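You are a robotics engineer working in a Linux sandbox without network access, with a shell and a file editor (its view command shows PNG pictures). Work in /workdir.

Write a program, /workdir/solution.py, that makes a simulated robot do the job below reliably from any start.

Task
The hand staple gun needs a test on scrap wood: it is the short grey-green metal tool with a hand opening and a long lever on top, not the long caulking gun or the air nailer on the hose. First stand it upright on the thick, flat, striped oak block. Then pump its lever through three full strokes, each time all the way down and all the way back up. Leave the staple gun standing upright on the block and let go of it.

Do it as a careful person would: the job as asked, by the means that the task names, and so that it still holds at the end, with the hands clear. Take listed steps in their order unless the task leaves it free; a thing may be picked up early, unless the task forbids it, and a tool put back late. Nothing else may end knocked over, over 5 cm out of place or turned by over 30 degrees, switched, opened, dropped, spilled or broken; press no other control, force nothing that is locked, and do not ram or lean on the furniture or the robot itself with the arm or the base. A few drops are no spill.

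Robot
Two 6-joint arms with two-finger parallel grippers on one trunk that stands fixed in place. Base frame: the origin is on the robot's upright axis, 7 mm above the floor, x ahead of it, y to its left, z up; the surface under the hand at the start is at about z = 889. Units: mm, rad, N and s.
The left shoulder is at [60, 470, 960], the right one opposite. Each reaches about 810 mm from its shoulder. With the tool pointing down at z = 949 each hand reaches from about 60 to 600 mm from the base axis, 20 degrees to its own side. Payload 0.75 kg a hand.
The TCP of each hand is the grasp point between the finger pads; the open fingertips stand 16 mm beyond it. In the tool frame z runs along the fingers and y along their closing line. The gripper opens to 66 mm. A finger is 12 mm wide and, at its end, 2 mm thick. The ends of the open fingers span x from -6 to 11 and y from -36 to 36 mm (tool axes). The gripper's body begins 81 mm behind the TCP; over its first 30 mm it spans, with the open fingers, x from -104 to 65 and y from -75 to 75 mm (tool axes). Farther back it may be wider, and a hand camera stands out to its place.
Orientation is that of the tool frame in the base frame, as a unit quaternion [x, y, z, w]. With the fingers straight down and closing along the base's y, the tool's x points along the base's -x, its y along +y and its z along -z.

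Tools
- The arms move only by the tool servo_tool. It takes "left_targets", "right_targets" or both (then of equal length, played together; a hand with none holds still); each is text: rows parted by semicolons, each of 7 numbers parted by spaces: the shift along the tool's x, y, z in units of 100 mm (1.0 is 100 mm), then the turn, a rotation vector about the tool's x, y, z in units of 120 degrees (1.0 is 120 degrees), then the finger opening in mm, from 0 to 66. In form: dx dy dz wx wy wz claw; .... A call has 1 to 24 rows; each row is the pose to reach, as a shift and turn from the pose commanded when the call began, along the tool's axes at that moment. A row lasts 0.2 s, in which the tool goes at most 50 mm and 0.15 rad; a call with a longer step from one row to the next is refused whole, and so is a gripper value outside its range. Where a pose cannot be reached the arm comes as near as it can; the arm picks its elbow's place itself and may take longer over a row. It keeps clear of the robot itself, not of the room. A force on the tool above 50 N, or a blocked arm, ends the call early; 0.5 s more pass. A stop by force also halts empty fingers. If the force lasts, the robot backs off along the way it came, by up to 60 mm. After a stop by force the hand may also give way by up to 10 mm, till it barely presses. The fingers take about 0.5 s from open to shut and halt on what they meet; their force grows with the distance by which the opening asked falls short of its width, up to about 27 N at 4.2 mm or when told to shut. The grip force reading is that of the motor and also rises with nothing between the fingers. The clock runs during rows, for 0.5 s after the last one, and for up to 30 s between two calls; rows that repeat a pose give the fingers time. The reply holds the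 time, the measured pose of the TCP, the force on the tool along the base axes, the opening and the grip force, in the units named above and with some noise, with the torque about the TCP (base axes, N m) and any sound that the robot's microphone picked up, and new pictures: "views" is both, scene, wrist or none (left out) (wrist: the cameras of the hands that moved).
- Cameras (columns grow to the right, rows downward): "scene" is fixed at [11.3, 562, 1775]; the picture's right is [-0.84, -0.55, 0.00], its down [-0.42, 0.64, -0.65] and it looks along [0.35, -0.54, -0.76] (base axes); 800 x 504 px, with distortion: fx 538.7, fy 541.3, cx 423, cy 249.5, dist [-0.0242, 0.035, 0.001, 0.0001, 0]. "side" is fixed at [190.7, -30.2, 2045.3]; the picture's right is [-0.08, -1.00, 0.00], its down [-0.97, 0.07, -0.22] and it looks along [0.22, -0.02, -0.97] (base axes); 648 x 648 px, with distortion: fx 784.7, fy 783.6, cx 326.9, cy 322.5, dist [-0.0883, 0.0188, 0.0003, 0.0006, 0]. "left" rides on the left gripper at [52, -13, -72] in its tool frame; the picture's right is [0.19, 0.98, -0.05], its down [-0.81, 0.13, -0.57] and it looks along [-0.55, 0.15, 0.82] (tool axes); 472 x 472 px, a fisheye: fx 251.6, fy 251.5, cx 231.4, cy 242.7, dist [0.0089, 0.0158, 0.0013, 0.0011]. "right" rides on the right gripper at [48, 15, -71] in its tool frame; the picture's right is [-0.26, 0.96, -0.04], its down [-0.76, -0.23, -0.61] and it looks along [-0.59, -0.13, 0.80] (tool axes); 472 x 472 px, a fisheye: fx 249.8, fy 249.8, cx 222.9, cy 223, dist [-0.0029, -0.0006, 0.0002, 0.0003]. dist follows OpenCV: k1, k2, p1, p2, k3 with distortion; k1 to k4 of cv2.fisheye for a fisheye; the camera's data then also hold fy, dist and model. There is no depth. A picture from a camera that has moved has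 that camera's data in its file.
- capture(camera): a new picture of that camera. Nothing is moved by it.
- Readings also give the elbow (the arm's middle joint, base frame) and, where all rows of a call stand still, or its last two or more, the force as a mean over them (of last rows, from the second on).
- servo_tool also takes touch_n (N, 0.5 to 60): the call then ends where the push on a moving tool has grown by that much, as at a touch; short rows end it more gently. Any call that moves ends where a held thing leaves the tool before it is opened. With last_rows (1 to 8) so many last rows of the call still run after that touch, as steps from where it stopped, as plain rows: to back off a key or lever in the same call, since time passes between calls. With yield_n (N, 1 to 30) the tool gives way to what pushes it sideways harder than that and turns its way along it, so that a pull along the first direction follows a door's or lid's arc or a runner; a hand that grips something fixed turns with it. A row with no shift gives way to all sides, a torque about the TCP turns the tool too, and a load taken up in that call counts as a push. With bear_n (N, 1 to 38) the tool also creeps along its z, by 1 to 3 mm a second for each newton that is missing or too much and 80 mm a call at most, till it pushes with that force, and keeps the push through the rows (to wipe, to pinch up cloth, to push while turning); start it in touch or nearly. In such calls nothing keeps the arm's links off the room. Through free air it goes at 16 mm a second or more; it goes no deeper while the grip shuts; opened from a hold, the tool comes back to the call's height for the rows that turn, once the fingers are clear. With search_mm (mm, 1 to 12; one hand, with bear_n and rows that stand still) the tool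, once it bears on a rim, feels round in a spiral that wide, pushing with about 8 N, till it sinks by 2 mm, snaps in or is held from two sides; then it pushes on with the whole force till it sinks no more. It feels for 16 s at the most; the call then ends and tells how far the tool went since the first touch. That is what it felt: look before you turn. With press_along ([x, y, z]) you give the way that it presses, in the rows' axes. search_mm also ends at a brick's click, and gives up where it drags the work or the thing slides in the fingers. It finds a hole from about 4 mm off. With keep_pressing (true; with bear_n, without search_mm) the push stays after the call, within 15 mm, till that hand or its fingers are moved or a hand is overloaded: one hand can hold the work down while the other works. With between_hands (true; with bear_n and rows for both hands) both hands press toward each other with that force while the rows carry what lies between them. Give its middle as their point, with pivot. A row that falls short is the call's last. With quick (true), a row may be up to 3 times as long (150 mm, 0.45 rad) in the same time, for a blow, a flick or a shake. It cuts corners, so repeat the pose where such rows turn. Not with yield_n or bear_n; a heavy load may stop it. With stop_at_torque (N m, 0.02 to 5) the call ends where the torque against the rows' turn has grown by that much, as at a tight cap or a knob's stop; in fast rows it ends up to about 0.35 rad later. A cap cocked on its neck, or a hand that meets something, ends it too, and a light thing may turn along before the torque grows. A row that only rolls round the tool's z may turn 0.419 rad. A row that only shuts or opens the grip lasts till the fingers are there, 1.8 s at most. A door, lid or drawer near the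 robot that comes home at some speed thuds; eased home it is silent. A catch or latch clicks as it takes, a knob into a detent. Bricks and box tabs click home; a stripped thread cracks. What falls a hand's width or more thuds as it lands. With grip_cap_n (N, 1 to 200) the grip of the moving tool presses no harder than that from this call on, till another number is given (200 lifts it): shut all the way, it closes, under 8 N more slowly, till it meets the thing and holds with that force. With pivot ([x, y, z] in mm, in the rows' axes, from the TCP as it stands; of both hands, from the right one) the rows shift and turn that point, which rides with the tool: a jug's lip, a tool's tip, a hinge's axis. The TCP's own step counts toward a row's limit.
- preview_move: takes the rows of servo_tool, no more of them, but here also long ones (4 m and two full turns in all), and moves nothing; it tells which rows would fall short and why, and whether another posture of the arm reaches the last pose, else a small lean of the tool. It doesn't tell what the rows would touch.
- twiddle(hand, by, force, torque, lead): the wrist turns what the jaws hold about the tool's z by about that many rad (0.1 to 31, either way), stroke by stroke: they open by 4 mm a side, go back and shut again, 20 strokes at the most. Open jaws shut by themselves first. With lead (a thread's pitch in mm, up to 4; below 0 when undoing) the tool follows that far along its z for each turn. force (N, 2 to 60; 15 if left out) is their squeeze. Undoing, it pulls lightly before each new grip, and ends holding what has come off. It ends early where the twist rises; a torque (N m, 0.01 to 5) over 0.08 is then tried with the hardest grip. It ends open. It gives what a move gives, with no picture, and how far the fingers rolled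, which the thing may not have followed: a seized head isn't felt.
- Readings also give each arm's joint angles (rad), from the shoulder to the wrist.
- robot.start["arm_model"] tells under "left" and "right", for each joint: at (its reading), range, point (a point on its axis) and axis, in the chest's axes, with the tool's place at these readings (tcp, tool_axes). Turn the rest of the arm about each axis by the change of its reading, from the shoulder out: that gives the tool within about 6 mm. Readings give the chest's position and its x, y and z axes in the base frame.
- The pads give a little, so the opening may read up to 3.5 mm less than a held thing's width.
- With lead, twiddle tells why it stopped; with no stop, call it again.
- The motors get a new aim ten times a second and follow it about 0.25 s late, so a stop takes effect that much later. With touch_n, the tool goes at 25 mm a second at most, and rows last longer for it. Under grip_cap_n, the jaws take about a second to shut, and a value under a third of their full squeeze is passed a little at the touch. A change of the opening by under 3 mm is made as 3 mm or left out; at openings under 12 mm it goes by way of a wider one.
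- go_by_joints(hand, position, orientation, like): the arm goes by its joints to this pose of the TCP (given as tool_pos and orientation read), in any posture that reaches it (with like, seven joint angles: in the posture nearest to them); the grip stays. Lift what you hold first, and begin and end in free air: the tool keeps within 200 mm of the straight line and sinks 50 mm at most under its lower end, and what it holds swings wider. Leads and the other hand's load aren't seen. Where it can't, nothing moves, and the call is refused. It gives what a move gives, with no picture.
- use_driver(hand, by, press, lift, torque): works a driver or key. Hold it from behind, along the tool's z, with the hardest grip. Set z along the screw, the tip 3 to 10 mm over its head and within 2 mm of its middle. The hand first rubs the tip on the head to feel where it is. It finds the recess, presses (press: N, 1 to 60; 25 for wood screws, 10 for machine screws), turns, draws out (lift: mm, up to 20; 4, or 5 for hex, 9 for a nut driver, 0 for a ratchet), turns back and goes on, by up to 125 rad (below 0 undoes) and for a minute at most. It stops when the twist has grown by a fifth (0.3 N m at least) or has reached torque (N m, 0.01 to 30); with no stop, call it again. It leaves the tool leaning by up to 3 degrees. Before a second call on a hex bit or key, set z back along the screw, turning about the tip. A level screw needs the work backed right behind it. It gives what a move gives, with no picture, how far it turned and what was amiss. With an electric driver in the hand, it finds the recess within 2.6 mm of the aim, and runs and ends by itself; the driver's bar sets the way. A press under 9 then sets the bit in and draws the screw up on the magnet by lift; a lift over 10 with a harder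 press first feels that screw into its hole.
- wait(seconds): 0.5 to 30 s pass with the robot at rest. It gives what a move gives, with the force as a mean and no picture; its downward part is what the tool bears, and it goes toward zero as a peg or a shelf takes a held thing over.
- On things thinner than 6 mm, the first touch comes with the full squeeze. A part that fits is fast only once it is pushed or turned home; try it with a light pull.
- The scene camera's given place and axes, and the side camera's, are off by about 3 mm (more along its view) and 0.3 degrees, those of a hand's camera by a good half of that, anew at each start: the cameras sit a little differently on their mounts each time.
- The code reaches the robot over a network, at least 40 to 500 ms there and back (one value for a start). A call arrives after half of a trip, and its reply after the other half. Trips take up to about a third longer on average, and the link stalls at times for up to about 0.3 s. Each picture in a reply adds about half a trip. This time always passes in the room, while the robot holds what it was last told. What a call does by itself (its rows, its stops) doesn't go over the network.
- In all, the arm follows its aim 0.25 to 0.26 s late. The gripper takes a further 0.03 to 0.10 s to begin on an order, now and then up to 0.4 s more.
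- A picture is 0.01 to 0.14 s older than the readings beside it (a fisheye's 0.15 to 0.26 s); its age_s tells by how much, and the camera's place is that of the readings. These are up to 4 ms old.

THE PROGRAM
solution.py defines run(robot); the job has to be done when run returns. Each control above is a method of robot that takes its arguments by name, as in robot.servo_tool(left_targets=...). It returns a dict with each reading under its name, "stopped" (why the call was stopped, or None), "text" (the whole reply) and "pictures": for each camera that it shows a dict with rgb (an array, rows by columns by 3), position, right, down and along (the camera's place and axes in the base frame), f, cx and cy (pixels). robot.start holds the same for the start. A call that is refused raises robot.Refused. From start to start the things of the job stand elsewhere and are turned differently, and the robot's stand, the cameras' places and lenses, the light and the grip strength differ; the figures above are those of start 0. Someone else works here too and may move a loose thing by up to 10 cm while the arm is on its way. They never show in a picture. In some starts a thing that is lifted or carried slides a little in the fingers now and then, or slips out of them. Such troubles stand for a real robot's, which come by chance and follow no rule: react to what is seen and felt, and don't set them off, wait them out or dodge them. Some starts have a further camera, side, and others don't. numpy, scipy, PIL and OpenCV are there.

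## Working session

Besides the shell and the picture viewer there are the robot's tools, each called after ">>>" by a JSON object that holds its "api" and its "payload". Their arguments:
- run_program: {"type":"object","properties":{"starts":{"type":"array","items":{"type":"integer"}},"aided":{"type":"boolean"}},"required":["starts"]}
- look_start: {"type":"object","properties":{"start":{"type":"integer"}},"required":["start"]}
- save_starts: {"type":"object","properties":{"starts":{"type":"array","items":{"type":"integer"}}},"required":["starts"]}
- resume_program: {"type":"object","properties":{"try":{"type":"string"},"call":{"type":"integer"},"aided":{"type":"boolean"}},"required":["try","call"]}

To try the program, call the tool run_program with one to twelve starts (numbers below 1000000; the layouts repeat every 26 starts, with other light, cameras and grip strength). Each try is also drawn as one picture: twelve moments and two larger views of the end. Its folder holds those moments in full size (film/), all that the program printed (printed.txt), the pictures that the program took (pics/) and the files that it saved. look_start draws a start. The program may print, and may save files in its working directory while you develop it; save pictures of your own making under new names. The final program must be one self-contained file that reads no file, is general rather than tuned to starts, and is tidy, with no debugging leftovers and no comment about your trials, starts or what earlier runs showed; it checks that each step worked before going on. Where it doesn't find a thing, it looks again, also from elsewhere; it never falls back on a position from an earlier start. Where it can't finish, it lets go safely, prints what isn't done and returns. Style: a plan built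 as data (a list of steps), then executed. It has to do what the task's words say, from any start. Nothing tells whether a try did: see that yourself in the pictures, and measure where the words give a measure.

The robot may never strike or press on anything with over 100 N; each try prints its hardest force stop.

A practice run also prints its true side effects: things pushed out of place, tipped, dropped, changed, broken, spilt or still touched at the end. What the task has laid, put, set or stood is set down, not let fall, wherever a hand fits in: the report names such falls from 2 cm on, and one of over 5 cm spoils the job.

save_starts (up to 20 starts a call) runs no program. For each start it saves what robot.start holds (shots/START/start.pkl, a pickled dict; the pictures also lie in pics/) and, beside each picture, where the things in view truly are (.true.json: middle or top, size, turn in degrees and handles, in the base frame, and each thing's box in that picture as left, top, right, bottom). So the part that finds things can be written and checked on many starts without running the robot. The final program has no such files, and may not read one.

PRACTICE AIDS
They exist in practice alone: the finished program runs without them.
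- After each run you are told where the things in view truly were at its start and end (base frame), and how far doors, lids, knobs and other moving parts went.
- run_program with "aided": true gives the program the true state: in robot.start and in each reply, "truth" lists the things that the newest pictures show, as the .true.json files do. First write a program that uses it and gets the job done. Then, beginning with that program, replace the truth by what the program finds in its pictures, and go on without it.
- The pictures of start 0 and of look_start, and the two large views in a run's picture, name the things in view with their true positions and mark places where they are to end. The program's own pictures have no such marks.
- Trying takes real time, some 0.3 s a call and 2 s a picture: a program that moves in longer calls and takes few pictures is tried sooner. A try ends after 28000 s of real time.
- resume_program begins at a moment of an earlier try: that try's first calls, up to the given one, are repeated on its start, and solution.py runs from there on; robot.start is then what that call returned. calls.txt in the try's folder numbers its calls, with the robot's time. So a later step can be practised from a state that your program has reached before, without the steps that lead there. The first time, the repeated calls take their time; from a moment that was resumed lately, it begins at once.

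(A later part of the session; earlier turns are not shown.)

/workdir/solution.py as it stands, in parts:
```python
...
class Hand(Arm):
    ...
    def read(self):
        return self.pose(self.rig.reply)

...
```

>>> {"api": "run_program", "payload": {"starts": [726,727,48213,91577,130004,265431,377780,412399,598126,733051,864209,990017]}}

```text
start 726: the program ran to its end; ended at 212 s after 208 calls; force stops 0; side effects: none; picture: runs/040_start726/film.png
truly, at the start (base frame, mm): staple gun middle [406.0, 206.0, 976.0], turned -129.0 degrees; oak worktop offcut middle [381.0, -158.0, 935.0], turned 92.0 degrees; staple gun lever middle [424.0, 228.0, 1059.0], turned to -0.0 degrees (shut 0.0, open 24.0); nozzle cap middle [556.0, 451.0, 943.0], turned -9.0 degrees; nailer magazine middle [609.0, -297.0, 957.0], slid to 0.0 (shut 0.0, open 118.0); nailer magazine catch middle [644.0, -369.0, 957.0], slid to -0.0 (shut 0.0, open 3.0); caulking gun middle [636.0, 626.0, 937.0], turned -9.0 degrees
truly, at the end (base frame, mm): staple gun middle [373.0, -137.0, 1017.0], turned 128.0 degrees; oak worktop offcut middle [381.0, -158.0, 935.0], turned 92.0 degrees; staple gun lever middle [391.0, -160.0, 1100.0], turned to -0.0 degrees (shut 0.0, open 24.0); nozzle cap middle [556.0, 451.0, 943.0], turned -9.0 degrees
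truly, parts that move: staple gun lever turns from 0 (shut) to 24 (open) degrees: -0 at the start, -0 to 24 on the way, -0 at the end; nailer magazine slides from 0 (shut) to 118 (open) mm: 0 at the start, 0 to 0 on the way, 0 at the end; nailer magazine catch slides from 0 (shut) to 3 (open) mm: -0 at the start, -0 to -0 on the way, -0 at the end; nailer safety nose slides from 0 (shut) to 9 (open) mm: -0 at the start, -0 to -0 on the way, -0 at the end; marking bench drawer slides from 0 (shut) to 345 (open) mm: 0 at the start, 0 to 0 on the way, 0 at the end; nailer trigger slides from 0 (shut) to 8 (open) mm: -0 at the start, -0 to -0 on the way, -0 at the end; air coupler collar slides from 0 (shut) to 6 (open) mm: -0 at the start, -0 to -0 on the way, -0 at the end; samples bench drawer slides from 0 (shut) to 345 (open) mm: 0 at the start, 0 to 0 on the way, 0 at the end

start 727: the program ran to its end; ended at 367 s after 272 calls; force stops 0; side effects: none; picture: runs/040_start727/film.png
truly, at the start (base frame, mm): staple gun middle [499.0, 169.0, 923.0], turned -137.0 degrees; oak worktop offcut middle [477.0, -163.0, 883.0], turned 2.0 degrees; staple gun lever middle [520.0, 189.0, 1002.0], turned to -0.0 degrees (shut 0.0, open 24.0)
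truly, at the end (base frame, mm): staple gun middle [495.0, -190.0, 962.0], turned -159.0 degrees; oak worktop offcut middle [478.0, -163.0, 883.0], turned 2.0 degrees; staple gun lever middle [521.0, -180.0, 1041.0], turned to -0.0 degrees (shut 0.0, open 24.0)
truly, parts that move: staple gun lever turns from 0 (shut) to 24 (open) degrees: -0 at the start, -0 to 24 on the way, -0 at the end; caulking gun rod slides from 0 (shut) to 139 (open) mm: 0 at the start, 0 to 0 on the way, 0 at the end; caulking gun trigger turns from 0 (shut) to 24 (open) degrees: -0 at the start, -0 to -0 on the way, -0 at the end; work light battery release button slides from 0 (shut) to 3 (open) mm: -0 at the start, -0 to -0 on the way, -0 at the end; marking bench drawer slides from 0 (shut) to 331 (open) mm: 62.2 at the start, 62.2 to 62.2 on the way, 62.2 at the end; nailer safety nose slides from 0 (shut) to 8 (open) mm: -0 at the start, -0 to -0 on the way, -0 at the end; nailer magazine slides from 0 (shut) to 114 (open) mm: 0 at the start, 0 to 0 on the way, 0 at the end; nailer trigger slides from 0 (shut) to 7 (open) mm: -0 at the start, -0 to -0 on the way, -0 at the end

start 48213: the program ran to its end; ended at 343 s after 325 calls; force stops 0; side effects: none; picture: runs/040_start48213/film.png
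truly, at the start (base frame, mm): staple gun middle [698.0, 216.0, 1037.0], turned -23.0 degrees; oak worktop offcut middle [688.0, -214.0, 995.0], turned 106.0 degrees; staple gun lever middle [671.0, 227.0, 1119.0], turned to -0.0 degrees (shut 0.0, open 24.0)
truly, at the end (base frame, mm): staple gun middle [673.0, -166.0, 1077.0], turned 45.0 degrees; oak worktop offcut middle [688.0, -214.0, 995.0], turned 106.0 degrees; staple gun lever middle [652.0, -186.0, 1159.0], turned to -0.0 degrees (shut 0.0, open 24.0)
truly, parts that move: staple gun lever turns from 0 (shut) to 24 (open) degrees: -0 at the start, -0 to 24 on the way, -0 at the end; caulking gun trigger turns from 0 (shut) to 24 (open) degrees: -0 at the start, -0 to -0 on the way, -0 at the end; marking bench drawer slides from 0 (shut) to 343 (open) mm: 0 at the start, 0 to 0 on the way, 0 at the end; nailer safety nose slides from 0 (shut) to 9 (open) mm: -0 at the start, -0 to -0 on the way, -0 at the end; nailer magazine slides from 0 (shut) to 118 (open) mm: 0 at the start, 0 to 0 on the way, 0 at the end; nailer trigger slides from 0 (shut) to 8 (open) mm: -0 at the start, -0 to -0 on the way, -0 at the end; nailer magazine catch slides from 0 (shut) to 3 (open) mm: -0 at the start, -0 to -0 on the way, -0 at the end

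start 91577: the program ran to its end; ended at 360 s after 244 calls; force stops 0; side effects: none; picture: runs/040_start91577/film.png
truly, at the start (base frame, mm): staple gun middle [512.0, 160.0, 839.0], turned 138.0 degrees; oak worktop offcut middle [452.0, -217.0, 803.0], turned 95.0 degrees; staple gun lever middle [531.0, 142.0, 911.0], turned to -0.0 degrees (shut 0.0, open 24.0); nailer safety nose middle [603.0, -140.0, 814.0], slid to -0.0 (shut 0.0, open 8.0)
truly, at the end (base frame, mm): staple gun middle [452.0, -219.0, 875.0], turned 59.0 degrees; oak worktop offcut middle [452.0, -217.0, 803.0], turned 95.0 degrees; staple gun lever middle [439.0, -241.0, 947.0], turned to -0.0 degrees (shut 0.0, open 24.0)
truly, parts that move: staple gun lever turns from 0 (shut) to 24 (open) degrees: -0 at the start, -0 to 24 on the way, -0 at the end; nailer safety nose slides from 0 (shut) to 8 (open) mm: -0 at the start, -0 to -0 on the way, -0 at the end; caulking gun rod slides from 0 (shut) to 127 (open) mm: 0 at the start, 0 to 0 on the way, 0 at the end; marking bench drawer slides from 0 (shut) to 301 (open) mm: 0 at the start, 0 to 0 on the way, 0 at the end; nailer trigger slides from 0 (shut) to 7 (open) mm: -0 at the start, -0 to -0 on the way, -0 at the end; nailer magazine slides from 0 (shut) to 103 (open) mm: 0 at the start, 0 to 0 on the way, 0 at the end; nailer magazine catch slides from 0 (shut) to 3 (open) mm: -0 at the start, -0 to -0 on the way, -0 at the end; air coupler collar slides from 0 (shut) to 6 (open) mm: -0 at the start, -0 to -0 on the way, -0 at the end

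start 130004: the program ran to its end; ended at 314 s after 266 calls; force stops 0; side effects: none; picture: runs/040_start130004/film.png
truly, at the start (base frame, mm): staple gun middle [566.0, 46.0, 858.0], turned -48.0 degrees; oak worktop offcut middle [526.0, -169.0, 821.0], turned 84.0 degrees; staple gun lever middle [548.0, 66.0, 932.0], turned to -0.0 degrees (shut 0.0, open 24.0); nailer safety nose middle [656.0, -190.0, 832.0], slid to -0.0 (shut 0.0, open 8.0)
truly, at the end (base frame, mm): staple gun middle [520.0, -145.0, 895.0], turned -109.0 degrees; oak worktop offcut middle [526.0, -169.0, 821.0], turned 84.0 degrees; staple gun lever middle [529.0, -120.0, 968.0], turned to -0.0 degrees (shut 0.0, open 24.0)
truly, parts that move: staple gun lever turns from 0 (shut) to 24 (open) degrees: -0 at the start, -0 to 24 on the way, -0 at the end; nailer safety nose slides from 0 (shut) to 8 (open) mm: -0 at the start, -0 to -0 on the way, -0 at the end; marking bench drawer slides from 0 (shut) to 307 (open) mm: 0 at the start, 0 to 0 on the way, 0 at the end; nailer trigger slides from 0 (shut) to 7 (open) mm: -0 at the start, -0 to -0 on the way, -0 at the end; nailer magazine slides from 0 (shut) to 106 (open) mm: 0 at the start, 0 to 0 on the way, 0 at the end; nailer magazine catch slides from 0 (shut) to 3 (open) mm: -0 at the start, -0 to -0 on the way, -0 at the end; air coupler collar slides from 0 (shut) to 6 (open) mm: -0 at the start, -0 to -0 on the way, -0 at the end; samples bench drawer slides from 0 (shut) to 307 (open) mm: 45 at the start, 45 to 45 on the way, 45 at the end

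start 265431: the program ran to its end; ended at 393 s after 278 calls; force stops 0; side effects: none; picture: runs/040_start265431/film.png
truly, at the start (base frame, mm): staple gun middle [644.0, 231.0, 924.0], turned 92.0 degrees; oak worktop offcut middle [510.0, -197.0, 885.0], turned -92.0 degrees; staple gun lever middle [645.0, 202.0, 1004.0], turned to -0.0 degrees (shut 0.0, open 24.0)
truly, at the end (base frame, mm): staple gun middle [506.0, -209.0, 964.0], turned 125.0 degrees; oak worktop offcut middle [510.0, -197.0, 885.0], turned -92.0 degrees; staple gun lever middle [522.0, -232.0, 1043.0], turned to -0.0 degrees (shut 0.0, open 24.0)
truly, parts that move: staple gun lever turns from 0 (shut) to 24 (open) degrees: -0 at the start, -0 to 6.4 on the way, -0 at the end; caulking gun trigger turns from 0 (shut) to 24 (open) degrees: -0 at the start, -0 to -0 on the way, -0 at the end; marking bench drawer slides from 0 (shut) to 331 (open) mm: 0 at the start, 0 to 0 on the way, 0 at the end; iron heat dial turns from 0 (shut) to 270 (open) degrees: 0 at the start, 0 to 0 on the way, 0 at the end; nailer safety nose slides from 0 (shut) to 8 (open) mm: -0 at the start, -0 to -0 on the way, -0 at the end; nailer magazine slides from 0 (shut) to 114 (open) mm: 0 at the start, 0 to 0 on the way, 0 at the end; nailer magazine catch slides from 0 (shut) to 3 (open) mm: -0 at the start, -0 to -0 on the way, -0 at the end; nailer trigger slides from 0 (shut) to 7 (open) mm: -0 at the start, -0 to -0 on the way, -0 at the end

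start 377780: the program ran to its end; ended at 281 s after 259 calls; force stops 0; side effects: none; picture: runs/040_start377780/film.png
truly, at the start (base frame, mm): staple gun middle [532.0, 109.0, 949.0], turned -119.0 degrees; oak worktop offcut middle [404.0, -225.0, 909.0], turned 81.0 degrees; staple gun lever middle [547.0, 134.0, 1030.0], turned to -0.0 degrees (shut 0.0, open 24.0); caulking gun rod middle [427.0, 613.0, 916.0], slid to 0.0 (shut 0.0, open 142.0); caulking gun middle [632.0, 473.0, 911.0], turned 45.0 degrees; caulking gun trigger middle [573.0, 567.0, 908.0], turned to -0.0 degrees (shut 0.0, open 24.0); nailer magazine middle [614.0, -429.0, 931.0], slid to 0.0 (shut 0.0, open 116.0); nailer magazine catch middle [649.0, -500.0, 931.0], slid to -0.0 (shut 0.0, open 3.0); nailer safety nose middle [593.0, -286.0, 920.0], slid to -0.0 (shut 0.0, open 8.0)
truly, at the end (base frame, mm): staple gun middle [442.0, -215.0, 989.0], turned -97.0 degrees; oak worktop offcut middle [404.0, -225.0, 909.0], turned 81.0 degrees; staple gun lever middle [446.0, -186.0, 1070.0], turned to -0.0 degrees (shut 0.0, open 24.0)
truly, parts that move: staple gun lever turns from 0 (shut) to 24 (open) degrees: -0 at the start, -0 to 24 on the way, -0 at the end; caulking gun rod slides from 0 (shut) to 142 (open) mm: 0 at the start, 0 to 0 on the way, 0 at the end; caulking gun trigger turns from 0 (shut) to 24 (open) degrees: -0 at the start, -0 to -0 on the way, -0 at the end; nailer magazine slides from 0 (shut) to 116 (open) mm: 0 at the start, 0 to 0 on the way, 0 at the end; nailer magazine catch slides from 0 (shut) to 3 (open) mm: -0 at the start, -0 to -0 on the way, -0 at the end; nailer safety nose slides from 0 (shut) to 8 (open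) mm: -0 at the start, -0 to -0 on the way, -0 at the end; nailer trigger slides from 0 (shut) to 7 (open) mm: -0 at the start, -0 to -0 on the way, -0 at the end; marking bench drawer slides from 0 (shut) to 337 (open) mm: 0 at the start, 0 to 0 on the way, 0 at the end

start 412399: the program ran to its end; ended at 372 s after 266 calls; force stops 0; side effects: none; picture: runs/040_start412399/film.png
truly, at the start (base frame, mm): staple gun middle [490.0, 433.0, 1055.0], turned 178.0 degrees; oak worktop offcut middle [449.0, -65.0, 1014.0], turned 100.0 degrees; staple gun lever middle [519.0, 432.0, 1135.0], turned to -0.0 degrees (shut 0.0, open 24.0); nozzle cap middle [579.0, 623.0, 1022.0], turned 40.0 degrees; caulking gun middle [501.0, 794.0, 1016.0], turned 40.0 degrees; plywood shelf middle [710.0, 478.0, 1064.0], turned -93.0 degrees; shelf cradle middle [710.0, 478.0, 1028.0], turned -93.0 degrees
truly, at the end (base frame, mm): staple gun middle [407.0, -71.0, 1094.0], turned 103.0 degrees; oak worktop offcut middle [449.0, -65.0, 1014.0], turned 100.0 degrees; staple gun lever middle [413.0, -99.0, 1175.0], turned to -0.0 degrees (shut 0.0, open 24.0)
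truly, parts that move: staple gun lever turns from 0 (shut) to 24 (open) degrees: -0 at the start, -0 to 24 on the way, -0 at the end; caulking gun rod slides from 0 (shut) to 142 (open) mm: 0 at the start, 0 to 0 on the way, 0 at the end; caulking gun trigger turns from 0 (shut) to 24 (open) degrees: -0 at the start, -0 to -0 on the way, -0 at the end; work light battery release button slides from 0 (shut) to 3 (open) mm: -0 at the start, -0 to -0 on the way, -0 at the end; marking bench drawer slides from 0 (shut) to 336 (open) mm: 0 at the start, 0 to 0 on the way, 0 at the end; nailer safety nose slides from 0 (shut) to 8 (open) mm: -0 at the start, -0 to -0 on the way, -0 at the end; nailer trigger slides from 0 (shut) to 7 (open) mm: -0 at the start, -0 to -0 on the way, -0 at the end; nailer magazine slides from 0 (shut) to 115 (open) mm: 0 at the start, 0 to 0 on the way, 0 at the end

start 598126: the program ran to its end; ended at 344 s after 291 calls; force stops 0; side effects: none; picture: runs/040_start598126/film.png
truly, at the start (base frame, mm): staple gun middle [653.0, 114.0, 928.0], turned 78.0 degrees; oak worktop offcut middle [501.0, -238.0, 887.0], turned 98.0 degrees; staple gun lever middle [647.0, 85.0, 1009.0], turned to -0.0 degrees (shut 0.0, open 24.0); caulking gun rod middle [472.0, 657.0, 895.0], slid to 0.0 (shut 0.0, open 143.0); caulking gun middle [687.0, 529.0, 890.0], turned 48.0 degrees; caulking gun trigger middle [622.0, 620.0, 887.0], turned to -0.0 degrees (shut 0.0, open 24.0)
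truly, at the end (base frame, mm): staple gun middle [500.0, -243.0, 968.0], turned 135.0 degrees; oak worktop offcut middle [501.0, -238.0, 887.0], turned 98.0 degrees; staple gun lever middle [520.0, -263.0, 1049.0], turned to -0.0 degrees (shut 0.0, open 24.0)
truly, parts that move: staple gun lever turns from 0 (shut) to 24 (open) degrees: -0 at the start, -0 to 24 on the way, -0 at the end; caulking gun rod slides from 0 (shut) to 143 (open) mm: 0 at the start, 0 to 0 on the way, 0 at the end; caulking gun trigger turns from 0 (shut) to 24 (open) degrees: -0 at the start, -0 to -0 on the way, -0 at the end; nailer safety nose slides from 0 (shut) to 8 (open) mm: -0 at the start, -0 to -0 on the way, -0 at the end; marking bench drawer slides from 0 (shut) to 338 (open) mm: 0 at the start, 0 to 0 on the way, 0 at the end; nailer magazine slides from 0 (shut) to 116 (open) mm: 0 at the start, 0 to 0 on the way, 0 at the end; nailer trigger slides from 0 (shut) to 7 (open) mm: -0 at the start, -0 to -0 on the way, -0 at the end; nailer magazine catch slides from 0 (shut) to 3 (open) mm: -0 at the start, -0 to -0 on the way, -0 at the end

start 733051: the program ran to its end; ended at 317 s after 278 calls; force stops 0; side effects: none; picture: runs/040_start733051/film.png
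truly, at the start (base frame, mm): staple gun middle [470.0, 102.0, 1026.0], turned 26.0 degrees; oak worktop offcut middle [440.0, -208.0, 985.0], turned -120.0 degrees; staple gun lever middle [444.0, 89.0, 1108.0], turned to -0.0 degrees (shut 0.0, open 24.0); caulking gun middle [626.0, 512.0, 988.0], turned 2.0 degrees; nozzle cap middle [581.0, 327.0, 994.0], turned 2.0 degrees; nailer magazine middle [640.0, -398.0, 1008.0], slid to 0.0 (shut 0.0, open 117.0); nailer magazine catch middle [678.0, -468.0, 1008.0], slid to -0.0 (shut 0.0, open 3.0); nailer safety nose middle [613.0, -253.0, 997.0], slid to -0.0 (shut 0.0, open 9.0); caulking gun trigger middle [647.0, 623.0, 985.0], turned to -0.0 degrees (shut 0.0, open 24.0); caulking gun rod middle [570.0, 757.0, 993.0], slid to 0.0 (shut 0.0, open 144.0)
truly, at the end (base frame, mm): staple gun middle [456.0, -216.0, 1067.0], turned -120.0 degrees; oak worktop offcut middle [441.0, -208.0, 985.0], turned -120.0 degrees; staple gun lever middle [470.0, -191.0, 1148.0], turned to -0.0 degrees (shut 0.0, open 24.0); nozzle cap middle [581.0, 327.0, 994.0], turned 2.0 degrees; caulking gun middle [626.0, 512.0, 988.0], turned 2.0 degrees; nailer magazine middle [640.0, -398.0, 1008.0], slid to 0.0 (shut 0.0, open 117.0)
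truly, parts that move: staple gun lever turns from 0 (shut) to 24 (open) degrees: -0 at the start, -0 to 24 on the way, -0 at the end; nailer magazine slides from 0 (shut) to 117 (open) mm: 0 at the start, 0 to 0 on the way, 0 at the end; nailer magazine catch slides from 0 (shut) to 3 (open) mm: -0 at the start, -0 to -0 on the way, -0 at the end; nailer safety nose slides from 0 (shut) to 9 (open) mm: -0 at the start, -0 to -0 on the way, -0 at the end; caulking gun trigger turns from 0 (shut) to 24 (open) degrees: -0 at the start, -0 to -0 on the way, -0 at the end; caulking gun rod slides from 0 (shut) to 144 (open) mm: 0 at the start, 0 to 0 on the way, 0 at the end; marking bench drawer slides from 0 (shut) to 341 (open) mm: 0 at the start, 0 to 0 on the way, 0 at the end; nailer trigger slides from 0 (shut) to 7 (open) mm: -0 at the start, -0 to -0 on the way, -0 at the end

start 864209: the program ran to its end; ended at 334 s after 254 calls; force stops 0; side effects: none; picture: runs/040_start864209/film.png
truly, at the start (base frame, mm): staple gun middle [493.0, 253.0, 933.0], turned 2.0 degrees; oak worktop offcut middle [539.0, -41.0, 897.0], turned 88.0 degrees; staple gun lever middle [467.0, 252.0, 1006.0], turned to -0.0 degrees (shut 0.0, open 24.0); work light battery release button middle [-6.0, -703.0, 987.0], slid to -0.0 (shut 0.0, open 3.0); work light battery middle [-56.0, -674.0, 987.0], turned 140.0 degrees
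truly, at the end (base frame, mm): staple gun middle [510.0, -37.0, 969.0], turned 101.0 degrees; oak worktop offcut middle [539.0, -41.0, 897.0], turned 88.0 degrees; staple gun lever middle [514.0, -62.0, 1042.0], turned to -0.0 degrees (shut 0.0, open 24.0)
truly, parts that move: staple gun lever turns from 0 (shut) to 24 (open) degrees: -0 at the start, -0 to 24 on the way, -0 at the end; work light battery release button slides from 0 (shut) to 3 (open) mm: -0 at the start, -0 to -0 on the way, -0 at the end; caulking gun rod slides from 0 (shut) to 128 (open) mm: 0 at the start, 0 to 0 on the way, 0 at the end; caulking gun trigger turns from 0 (shut) to 24 (open) degrees: -0 at the start, -0 to -0 on the way, -0 at the end; marking bench drawer slides from 0 (shut) to 303 (open) mm: 0 at the start, 0 to 0 on the way, 0 at the end; nailer safety nose slides from 0 (shut) to 8 (open) mm: -0 at the start, -0 to -0 on the way, -0 at the end; nailer trigger slides from 0 (shut) to 7 (open) mm: -0 at the start, -0 to -0 on the way, -0 at the end; nailer magazine slides from 0 (shut) to 104 (open) mm: 0 at the start, 0 to 0 on the way, 0 at the end

start 990017: the program ran to its end; ended at 305 s after 228 calls; force stops 0; side effects: none; picture: runs/040_start990017/film.png
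truly, at the start (base frame, mm): 
truly, at the end (base frame, mm): staple gun middle [442.0, -446.0, 1073.0], turned 162.0 degrees; oak worktop offcut middle [440.0, -457.0, 992.0], turned 125.0 degrees; staple gun lever middle [470.0, -455.0, 1154.0], turned to -0.0 degrees (shut 0.0, open 24.0); caulking gun middle [556.0, 399.0, 994.0], turned 24.0 degrees; caulking gun rod middle [414.0, 605.0, 1000.0], slid to 0.0 (shut 0.0, open 143.0); caulking gun trigger middle [535.0, 509.0, 992.0], turned to -0.0 degrees (shut 0.0, open 24.0); nailer safety nose middle [620.0, -360.0, 1004.0], slid to -0.0 (shut 0.0, open 8.0)
truly, parts that move: staple gun lever turns from 0 (shut) to 24 (open) degrees: -0 at the start, -0 to 24 on the way, -0 at the end; caulking gun rod slides from 0 (shut) to 143 (open) mm: 0 at the start, 0 to 0 on the way, 0 at the end; caulking gun trigger turns from 0 (shut) to 24 (open) degrees: -0 at the start, -0 to -0 on the way, -0 at the end; nailer safety nose slides from 0 (shut) to 8 (open) mm: -0 at the start, -0 to -0 on the way, -0 at the end; marking bench drawer slides from 0 (shut) to 339 (open) mm: 0 at the start, 0 to 0 on the way, 0 at the end; nailer trigger slides from 0 (shut) to 7 (open) mm: -0 at the start, -0 to -0 on the way, -0 at the end; nailer magazine slides from 0 (shut) to 117 (open) mm: 0 at the start, 0 to 0 on the way, 0 at the end; nailer magazine catch slides from 0 (shut) to 3 (open) mm: -0 at the start, -0 to -0 on the way, -0 at the end
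```

```bash
cd /workdir; python strokes.py '040*:o,scene'; cat runs/040*/printed.txt; python - <<'EOF'
import glob,re
for d in sorted(glob.glob('/workdir/runs/03[67]*')+glob.glob('/workdir/runs/040*')):
    s=''.join(l.split()[3][0] for l in open(d+'/calls.txt') if len(l.split())>3)
    m=[x.start()+1 for x in re.finditer(r'wc{1,2}(?!c)',s)][::2]
    if len(m)>1: print(d[14:],m,len(s))
EOF
```

```text
040_start130004 [-68  72 -72  71 -71  71]
040_start265431 [-72  79 -79  78 -78  77]
040_start377780 [-74  68 -66  66 -66  69]
040_start412399 [-68  74 -74  75 -75  75]
040_start48213 [-77  73 -72  72 -73  73]
040_start598126 [-74  81 -81  78 -78  77]
040_start726 [-73  74 -74  75 -75  74]
040_start727 [-70  74 -74  77 -78  78]
040_start733051 [-78  79 -80  79 -79  78]
040_start864209 [-67  69 -69  73 -74  75]
040_start91577 [-66  61 -61  62 -62  62]
040_start990017 [-80  81 -80  78 -76  76]
037_start722 [3, 64] 292
040_start412399 [3, 146] 266
```

View /workdir/v/a.png

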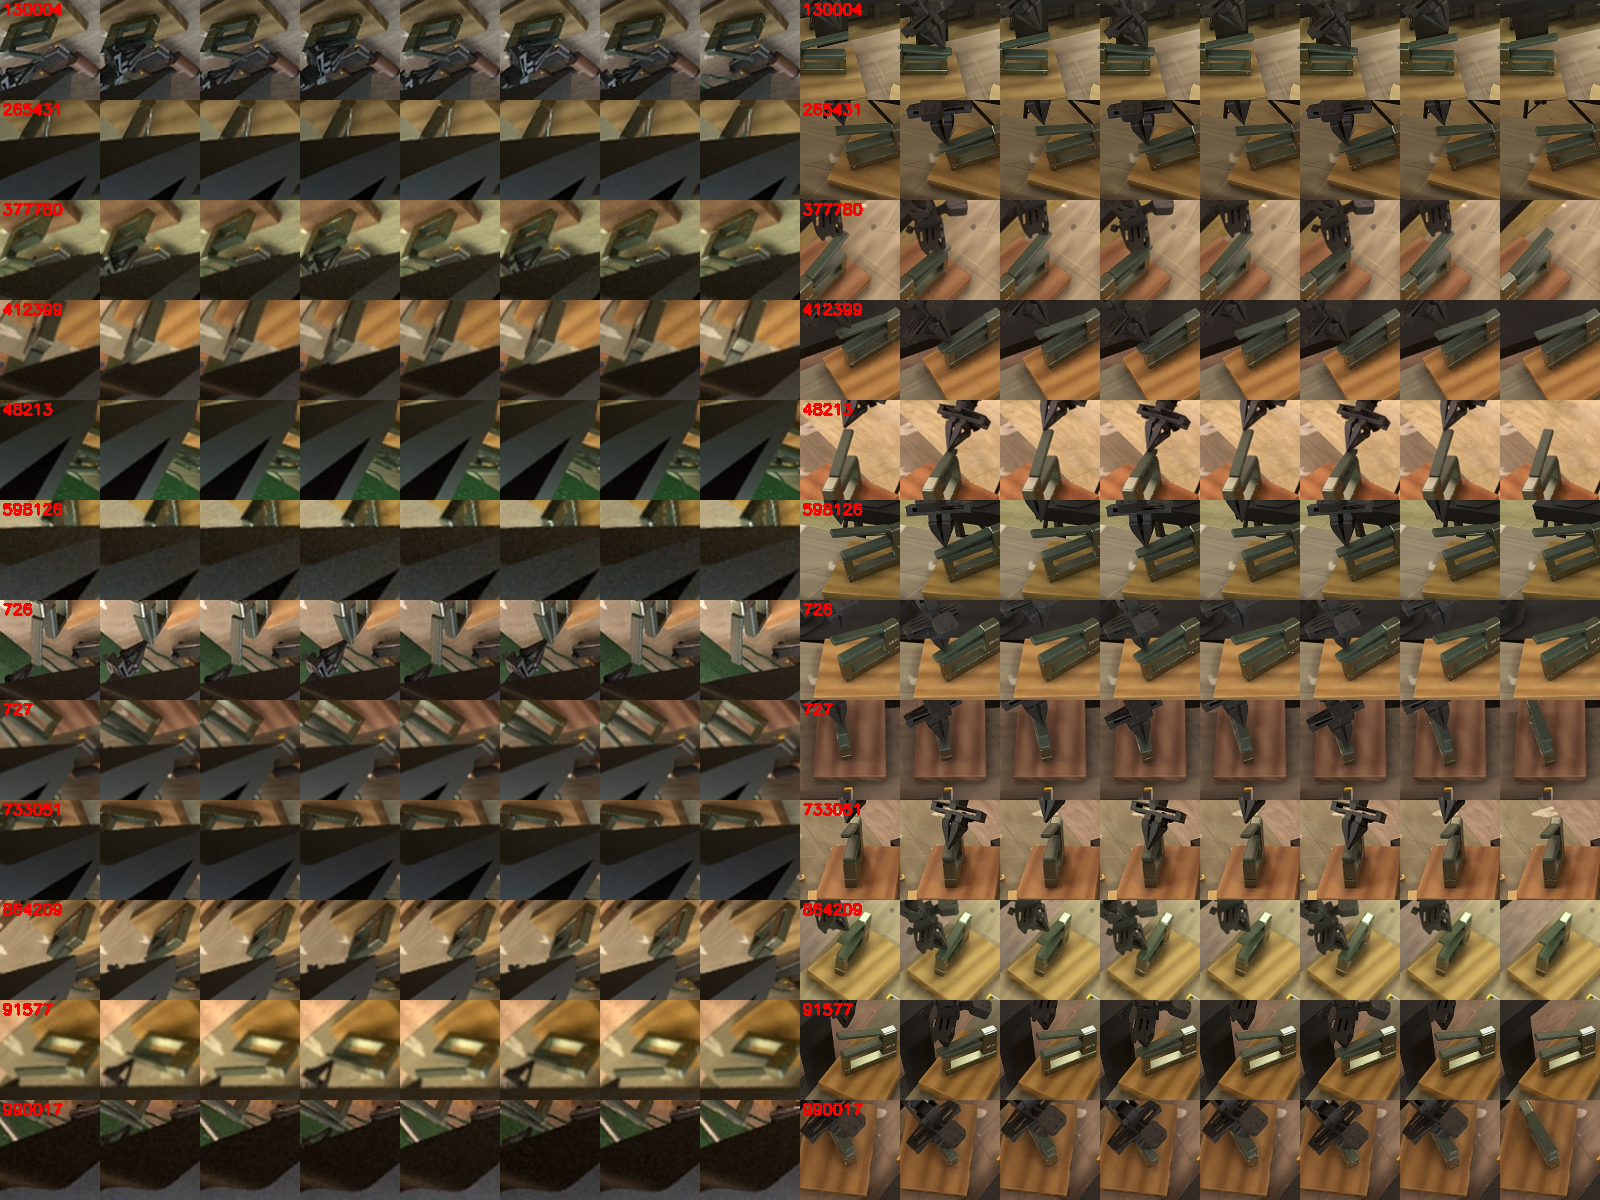

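```bash
cd /workdir && cmp solution.py old/solution_036.py && echo same && python -c "import ast;ast.parse(open('solution.py').read());print('ok')" && ls runs/037_start722 runs/040_start412399 && sed -n 45,70p runs/037_start722/calls.txt | cut -c1-220 && echo ---- && sed -n 125,152p runs/040_start412399/calls.txt | cut -c1-220
```

```text
same
ok
runs/037_start722:
calls.txt
film
film.png
pics
printed.txt
solution.py

runs/040_start412399:
calls.txt
film
film.png
pics
printed.txt
solution.py
45 94.4 s servo_tool
46 95.5 s wait
47 95.7 s capture
48 95.9 s capture
49 96.2 s capture
50 96.4 s capture
51 99.5 s servo_tool
52 101.2 s servo_tool
53 102.3 s wait
54 102.5 s capture
55 102.8 s capture
56 103.0 s capture
57 103.3 s capture
58 106.2 s servo_tool
59 110.1 s servo_tool
60 114.0 s servo_tool
61 115.0 s go_by_joints
62 119.4 s servo_tool
63 123.9 s servo_tool
64 125.1 s wait
65 125.2 s capture
66 125.5 s capture
67 130.1 s servo_tool
68 131.1 s go_by_joints
69 135.8 s servo_tool
70 136.8 s go_by_joints
----
125 180.0 s capture
126 180.4 s capture
127 180.8 s capture
128 185.0 s servo_tool
129 186.9 s servo_tool
130 188.2 s wait
131 188.4 s capture
132 188.8 s capture
133 189.2 s capture
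134 189.7 s capture
135 191.8 s servo_tool
136 193.1 s wait
137 193.3 s capture
138 193.7 s capture
139 194.1 s capture
140 194.5 s capture
141 197.7 s servo_tool
142 201.5 s servo_tool
143 202.5 s go_by_joints
144 207.7 s servo_tool
145 212.9 s servo_tool
146 214.2 s wait
147 214.4 s capture
148 214.8 s capture
149 220.0 s servo_tool
150 221.1 s go_by_joints
151 226.0 s servo_tool
152 227.1 s go_by_joints
```

```bash
cd /workdir && ls runs/037_start722/pics | grep png | tr '\n' ' '; echo; echo; ls runs/040_start412399/pics | grep png | tr '\n' ' '; echo; grep -n "Setback(" solution.py
```

```text
000_left.png 000_right.png 000_scene.png 000_side.png 005_scene.png 006_side.png 014_left.png 015_right.png 021_scene.png 022_side.png 023_left.png 024_right.png 028_scene.png 029_side.png 030_left.png 031_right.png 036_scene.png 037_side.png 038_left.png 039_right.png 048_scene.png 049_side.png 050_left.png 051_right.png 057_scene.png 058_side.png 059_left.png 060_right.png 065_scene.png 066_side.png 067_left.png 068_right.png 078_scene.png 079_side.png 086_left.png 087_right.png 092_scene.png 093_side.png 094_left.png 095_right.png 098_scene.png 099_side.png 100_left.png 101_right.png 105_scene.png 106_side.png 107_left.png 108_right.png 111_scene.png 112_side.png 113_left.png 114_right.png 117_scene.png 118_side.png 119_left.png 120_right.png 123_scene.png 124_side.png 125_left.png 126_right.png 129_scene.png 130_side.png 131_left.png 132_right.png 138_scene.png 139_side.png 140_left.png 141_right.png 143_scene.png 144_side.png 145_left.png 146_right.png 149_scene.png 150_side.png 151_left.png 152_right.png 155_scene.png 156_side.png 157_left.png 158_right.png 165_scene.png 166_side.png 167_left.png 168_right.png 171_scene.png 172_side.png 173_left.png 174_right.png 178_scene.png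 179_side.png 180_left.png 181_right.png 188_scene.png 189_side.png 190_left.png 191_right.png 194_scene.png 195_side.png 196_left.png 197_right.png 200_scene.png 201_side.png 202_left.png 203_right.png 206_scene.png 207_side.png 208_left.png 209_right.png 213_scene.png 214_side.png 215_left.png 216_right.png 235_scene.png 236_side.png 237_left.png 238_right.png 242_scene.png 243_side.png 244_left.png 245_right.png 264_scene.png 265_side.png 266_left.png 267_right.png 271_scene.png 272_side.png 273_left.png 274_right.png 292_scene.png 293_side.png 294_left.png 295_right.png 299_scene.png 300_side.png 301_left.png 302_right.png 308_scene.png 309_side.png 310_left.png 311_right.png 

000_left.png 000_right.png 000_scene.png 000_side.png 005_scene.png 006_side.png 014_left.png 015_right.png 019_scene.png 020_side.png 021_left.png 022_right.png 026_scene.png 027_side.png 028_left.png 029_right.png 034_scene.png 035_side.png 036_left.png 037_right.png 048_scene.png 049_side.png 050_left.png 051_right.png 058_scene.png 059_side.png 060_left.png 061_right.png 065_scene.png 066_side.png 067_left.png 068_right.png 071_scene.png 072_side.png 073_left.png 074_right.png 077_scene.png 078_side.png 079_left.png 080_right.png 083_scene.png 084_side.png 085_left.png 086_right.png 089_scene.png 090_side.png 091_left.png 092_right.png 095_scene.png 096_side.png 097_left.png 098_right.png 102_scene.png 103_side.png 104_left.png 105_right.png 112_scene.png 113_side.png 114_left.png 115_right.png 117_scene.png 118_side.png 119_left.png 120_right.png 124_scene.png 125_side.png 126_left.png 127_right.png 129_scene.png 130_side.png 131_left.png 132_right.png 138_scene.png 139_side.png 140_left.png 141_right.png 145_scene.png 146_side.png 147_left.png 148_right.png 151_scene.png 152_side.png 153_left.png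 154_right.png 162_scene.png 163_side.png 170_left.png 171_right.png 175_scene.png 176_side.png 177_left.png 178_right.png 182_scene.png 183_side.png 184_left.png 185_right.png 206_scene.png 207_side.png 208_left.png 209_right.png 213_scene.png 214_side.png 215_left.png 216_right.png 235_scene.png 236_side.png 237_left.png 238_right.png 242_scene.png 243_side.png 244_left.png 245_right.png 267_scene.png 268_side.png 269_left.png 270_right.png 274_scene.png 275_side.png 276_left.png 277_right.png 283_scene.png 284_side.png 285_left.png 286_right.png 
773:class Setback(Exception):
1082:        raise Setback("the staple gun has fallen over where it cannot be stood up")
1136:                raise Setback("no way was found to bring the staple gun onto the block")
1274:            raise Setback(f"the {self.side} arm is stuck")
1331:            raise Setback(f"the {self.side} hand is held up")
1372:            raise Setback(f"{control} was refused: {refusal}") from refusal
1479:        raise Setback("the staple gun and the oak block were not both found")
1516:            raise Setback("the staple gun or the block is not where it was")
1520:            raise Setback("the block has been moved")
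1527:            raise Setback("the staple gun is not in the hand")
1544:            raise Setback("the staple gun does not rest where it should")
1578:                raise Setback("the staple gun is not where it was planned for")
1594:                raise Setback("there is no clear way for the staple gun")
1601:        raise Setback("the staple gun could not be slid to its place")
1608:            raise Setback("there is no clear way onto the block")
1621:                raise Setback("the staple gun does not get clear over the block")
1686:            raise Setback("the staple gun does not stand well on the block")
1692:            raise Setback("the lever cannot be reached")
1711:                    raise Setback("the staple gun has moved under the fingers")
1715:        raise Setback("the lever did not go all the way down")
1727:                raise Setback("the fingers are not on the lever")
1752:            raise Setback("the lever did not come back up")
1764:            raise Setback("the lever has yet to be pumped")
```

```bash
cd /workdir && python - <<'E'
from PIL import Image, ImageDraw
rows=[("runs/037_start722/pics",["006_side","029_side","037_side","049_side","058_side","066_side"]),
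      ("runs/037_start722/pics",["014_left","030_left","038_left","050_left","059_left","067_left"]),
      ("runs/037_start722/pics",["015_right","031_right","039_right","051_right","060_right","068_right"]),
      ("runs/040_start412399/pics",["118_side","125_side","130_side","139_side","146_side","152_side"]),
      ("runs/040_start412399/pics",["119_left","126_left","131_left","140_left","147_left","153_left"]),
      ("runs/040_start412399/pics",["120_right","127_right","132_right","141_right","148_right","154_right"])]
S=320
im=Image.new("RGB",(S*6,S*6))
for r,(d,ns) in enumerate(rows):
    for c,n in enumerate(ns):
        p=Image.open(f"{d}/{n}.png").convert("RGB").resize((S,S))
        ImageDraw.Draw(p).text((4,4),d.split('/')[1][4:]+" "+n,fill=(255,255,0))
        im.paste(p,(c*S,r*S))
im.save("/tmp/setbacks.png")
E
sed -n 1505,1690p solution.py
```

```text
                far_views = [view for view in views if view.name != self.hand.side]
                guesses += [(slipped, block) for slipped in find_slipped(far_views, gun, block)]
            else:
                guesses.append((find(views, gun, around(gun), 45, FULL_TURN, [block])[0], block))
        if fitted[2][1] < 0.75:
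            set_cameras(views, [])
            guesses.append((gun, find(views, block, around(block), 45, HALF_TURN, [gun])[0]))
        if len(guesses) > 1:
            scores = [sum(fitted[2]) + 0.1] + [sum(self.fit(views, *guess)[2]) for guess in guesses[1:]]
            fitted = self.fit(views, *guesses[np.argmax(scores)])
        if min(fitted[2]) < 0.45:
            raise Setback("the staple gun or the block is not where it was")
        room.gun, room.block = fitted[:2]
        self.rig.learn(views)
        if apart(block.pose, room.block.pose) > 15:
            raise Setback("the block has been moved")

    def lever_angle(self):
        return lever_angle(list(self.rig.last_views.values()), self.room.gun)

    def check_grip(self):
        if not self.holding:
            raise Setback("the staple gun is not in the hand")

    def see_grasp(self):
        """Find how the gun sits in the hand."""
        hand = self.hand
        self.check_grip()
        self.look()
        hand.grasp = replace(hand.grasp, pose=inverse(self.room.gun.pose) @ hand.actual)

    def see_stance(self):
        """The held gun rests on something, which settles its height and all but a large pitch."""
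        room, hand = self.room, self.hand
        self.see_grasp()
        pitch = np.clip(-room.gun.pose[2, 0], -4 * DEG, 4 * DEG)
        gun = room.gun.moved(np.r_[0, 0, 0, -pitch * room.gun.pose[:3, 1]], hand.actual[:3, 3])
        error = room.stance()[2, 3] - gun.to_room(FOOTPRINT)[:, 2].min()
        if not -16 < error < 25 or room.off_block_edge(gun.pose) < -8:
            raise Setback("the staple gun does not rest where it should")
        room.gun = replace(gun, pose=shift(z=error) @ gun.pose)
        hand.grasp = replace(hand.grasp, pose=inverse(room.gun.pose) @ hand.actual)
        return hand.grasp.unleaned(hand.actual, room.ground(room.gun.pose))

    # ------------------------------------------------ moving the gun

    @property
    def safe_height(self):
        return self.room.stance()[2, 3] + GUN_TOP * self.room.size + 30

    def come_above(self, hand, pose):
        if self.hand is not hand:
            self.withdraw()
        self.hand = hand
        hand.rise(self.safe_height)
        hand.set_fingers(OPEN)
        hand.swing(hand.way_up(pose, self.safe_height)[-1])

    def withdraw(self):
        if self.hand:
            self.hand.rise(self.safe_height)
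            self.hand.set_fingers(OPEN)
            self.hand.park(outlook(self.hand))
            self.hand = None

    def take(self, grasp, planned):
        hand, room = grasp.hand, self.room
        self.tried.append(grasp)
        self.come_above(hand, room.gun.pose @ grasp.pose)
        hand.set_fingers(grasp.opening)
        for height, tolerance in ((40, 7), (0, 3.5)):
            self.look()
            if apart(planned, room.gun.pose) > 18:
                raise Setback("the staple gun is not where it was planned for")
            hand.settle(shift(z=height) @ room.gun.pose @ grasp.pose, tolerance)
        hand.set_fingers(0)
        hand.grasp = grasp.taken_at(room.gun.pose, hand.actual)
        self.check_grip()

    def slide(self, goal):
        """Slide the held gun over its ground until it is seen to stand at the goal."""
        hand, room = self.hand, self.room
        for tries in range(8):
            stance = self.see_stance()
            cost, tools = slide_route(room, hand.grasp, stance, goal)
            miss = step_between(hand.actual, tools[-1])
            if length(miss[:3]) < 7 + 2 * tries and length(miss[3:] * [1, 1, 0.7]) < (3.5 + tries / 2) * DEG:
                return
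            if cost > 30:
                raise Setback("there is no clear way for the staple gun")
            tools = tools[:20]
            with suppress(Stopped):
                for leg in np.array_split(shift(z=2) @ tools[1:], len(tools) // 6 + 1):
                    hand.follow(leg, 7)
                    self.check_grip()
                self.lower(tools[-1])
        raise Setback("the staple gun could not be slid to its place")

    def lift_over(self, goal):
        """Lift the held gun just clear of the block, carry it across and set it down."""
        hand, room = self.hand, self.room
        cost, tools = lift_route(room, hand.grasp, room.stance(), goal)
        if cost > 30:
            raise Setback("there is no clear way onto the block")
        high = tools[tools[:, 2, 3] > tools[:, 2, 3].max() - 1]
        skew, boost = hand.skew, 6
        for leg in [high[:1], *np.array_split(high, len(high) // 7 + 1)]:
            for _ in range(5):
                hand.follow(shift(z=boost) @ leg, 10, np.inf)
                self.see_grasp()
                hand.skew, leg = skew, leg[-1:]
                short = room.block_top + CARRY_HEIGHT - room.gun.to_room(FOOTPRINT)[:, 2].min()
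                boost += np.clip(short, -3, 20)
                if short < 6:
                    break
            if short > 10 or boost > 85:
                raise Setback("the staple gun does not get clear over the block")
        self.set_down()

    @resumed
    def lower(self, tool):
        """Lower the held gun toward that pose of the tool until the ground bears it."""
        hand = self.hand
        above = hand.actual[2, 3] - tool[2, 3]
        while above > -34 and hand.actual[2, 3] - tool[2, 3] - above < (6 if above < 0 else 12):
            above -= np.clip(above / 2, 6, 10)
            hand.follow([shift(z=above) @ tool], 6, np.inf)

    def set_down(self):
        """Set the held gun down at the nearest place where it stands safely."""
        room, hand = self.room, self.hand
        self.check_grip()
        room.gun = replace(room.gun, pose=hand.actual @ inverse(hand.grasp.pose))
        ways = shift(*square(120, 8).reshape(-1, 2).T)
        poses, tools = ways @ room.gun.pose, ways @ hand.actual
        aloft = room.gun.to_room(FOOTPRINT)[:, 2].min() > room.ground(room.gun.pose) + 8
        costs = (length(ways[:, :2, 3]) / 20 + lacking(room.off_block_edge(poses), 8, 2) + hand.strain(tools) / DEG
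                 + lacking(room.brink_margin(poses), 40, 5)
                 + lacking(hand.solve(tools)[:, 1], hand.solve(hand.actual)[1], 0.4 * DEG) * aloft
                 + lacking(room.clearance(poses, GUN_HULL * room.size), 10, 4)
                 + 100 * (room.middle_margin(poses) > 0) * (poses[:, 2, 3] < room.block_top - 8))
        best = np.argmin(costs)
        if length(ways[best, :2, 3]) > 0:
            hand.follow([tools[best]], 7)
        room.gun = replace(room.gun, pose=poses[best])
        self.lower(shift(z=room.stance()[2, 3] - poses[best, 2, 3]) @ tools[best])

    def open_hand(self):
        opening, self.hand.grasp = self.hand.grasp.opening, None
        self.hand.set_fingers(opening)
        self.room.gun = replace(self.room.gun, pose=self.room.stance())

    def let_go(self):
        """Open the hand and raise it, with the gun midway between the fingers so that none catches."""
        room, hand = self.room, self.hand
        self.open_hand()
        with suppress(Setback):
            self.look()
        aside_by = place(inverse(room.gun.pose), hand.actual[:3, 3])[1]
        if 7 < abs(aside_by) < 30:
            hand.settle(shift(*-aside_by * room.gun.pose[:3, 1]) @ hand.actual, 6)
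        hand.rise(self.safe_height)

    def stand_up(self, lying):
        """Tip the held gun back onto its base, open the hand and draw it back."""
        room, hand = self.room, self.hand
        with suppress(Setback):
            for _ in range(4):
                with suppress(Stopped):
                    hand.follow(righting_route(room, hand.grasp, lying)[1], 7)
                self.see_grasp()
                lying = room.gun.pose
                if not room.gun_has_fallen():
                    break
        self.open_hand()
        hand.settle(hand.actual @ shift(z=-50), 12)

    # ------------------------------------------------ pumping the lever

    def check_placed(self):
        if not self.room.gun_is_placed():
            raise Setback("the staple gun does not stand well on the block")

    def reach_lever(self):
        room = self.room
        self.press = best_press(room, self.hands)
```

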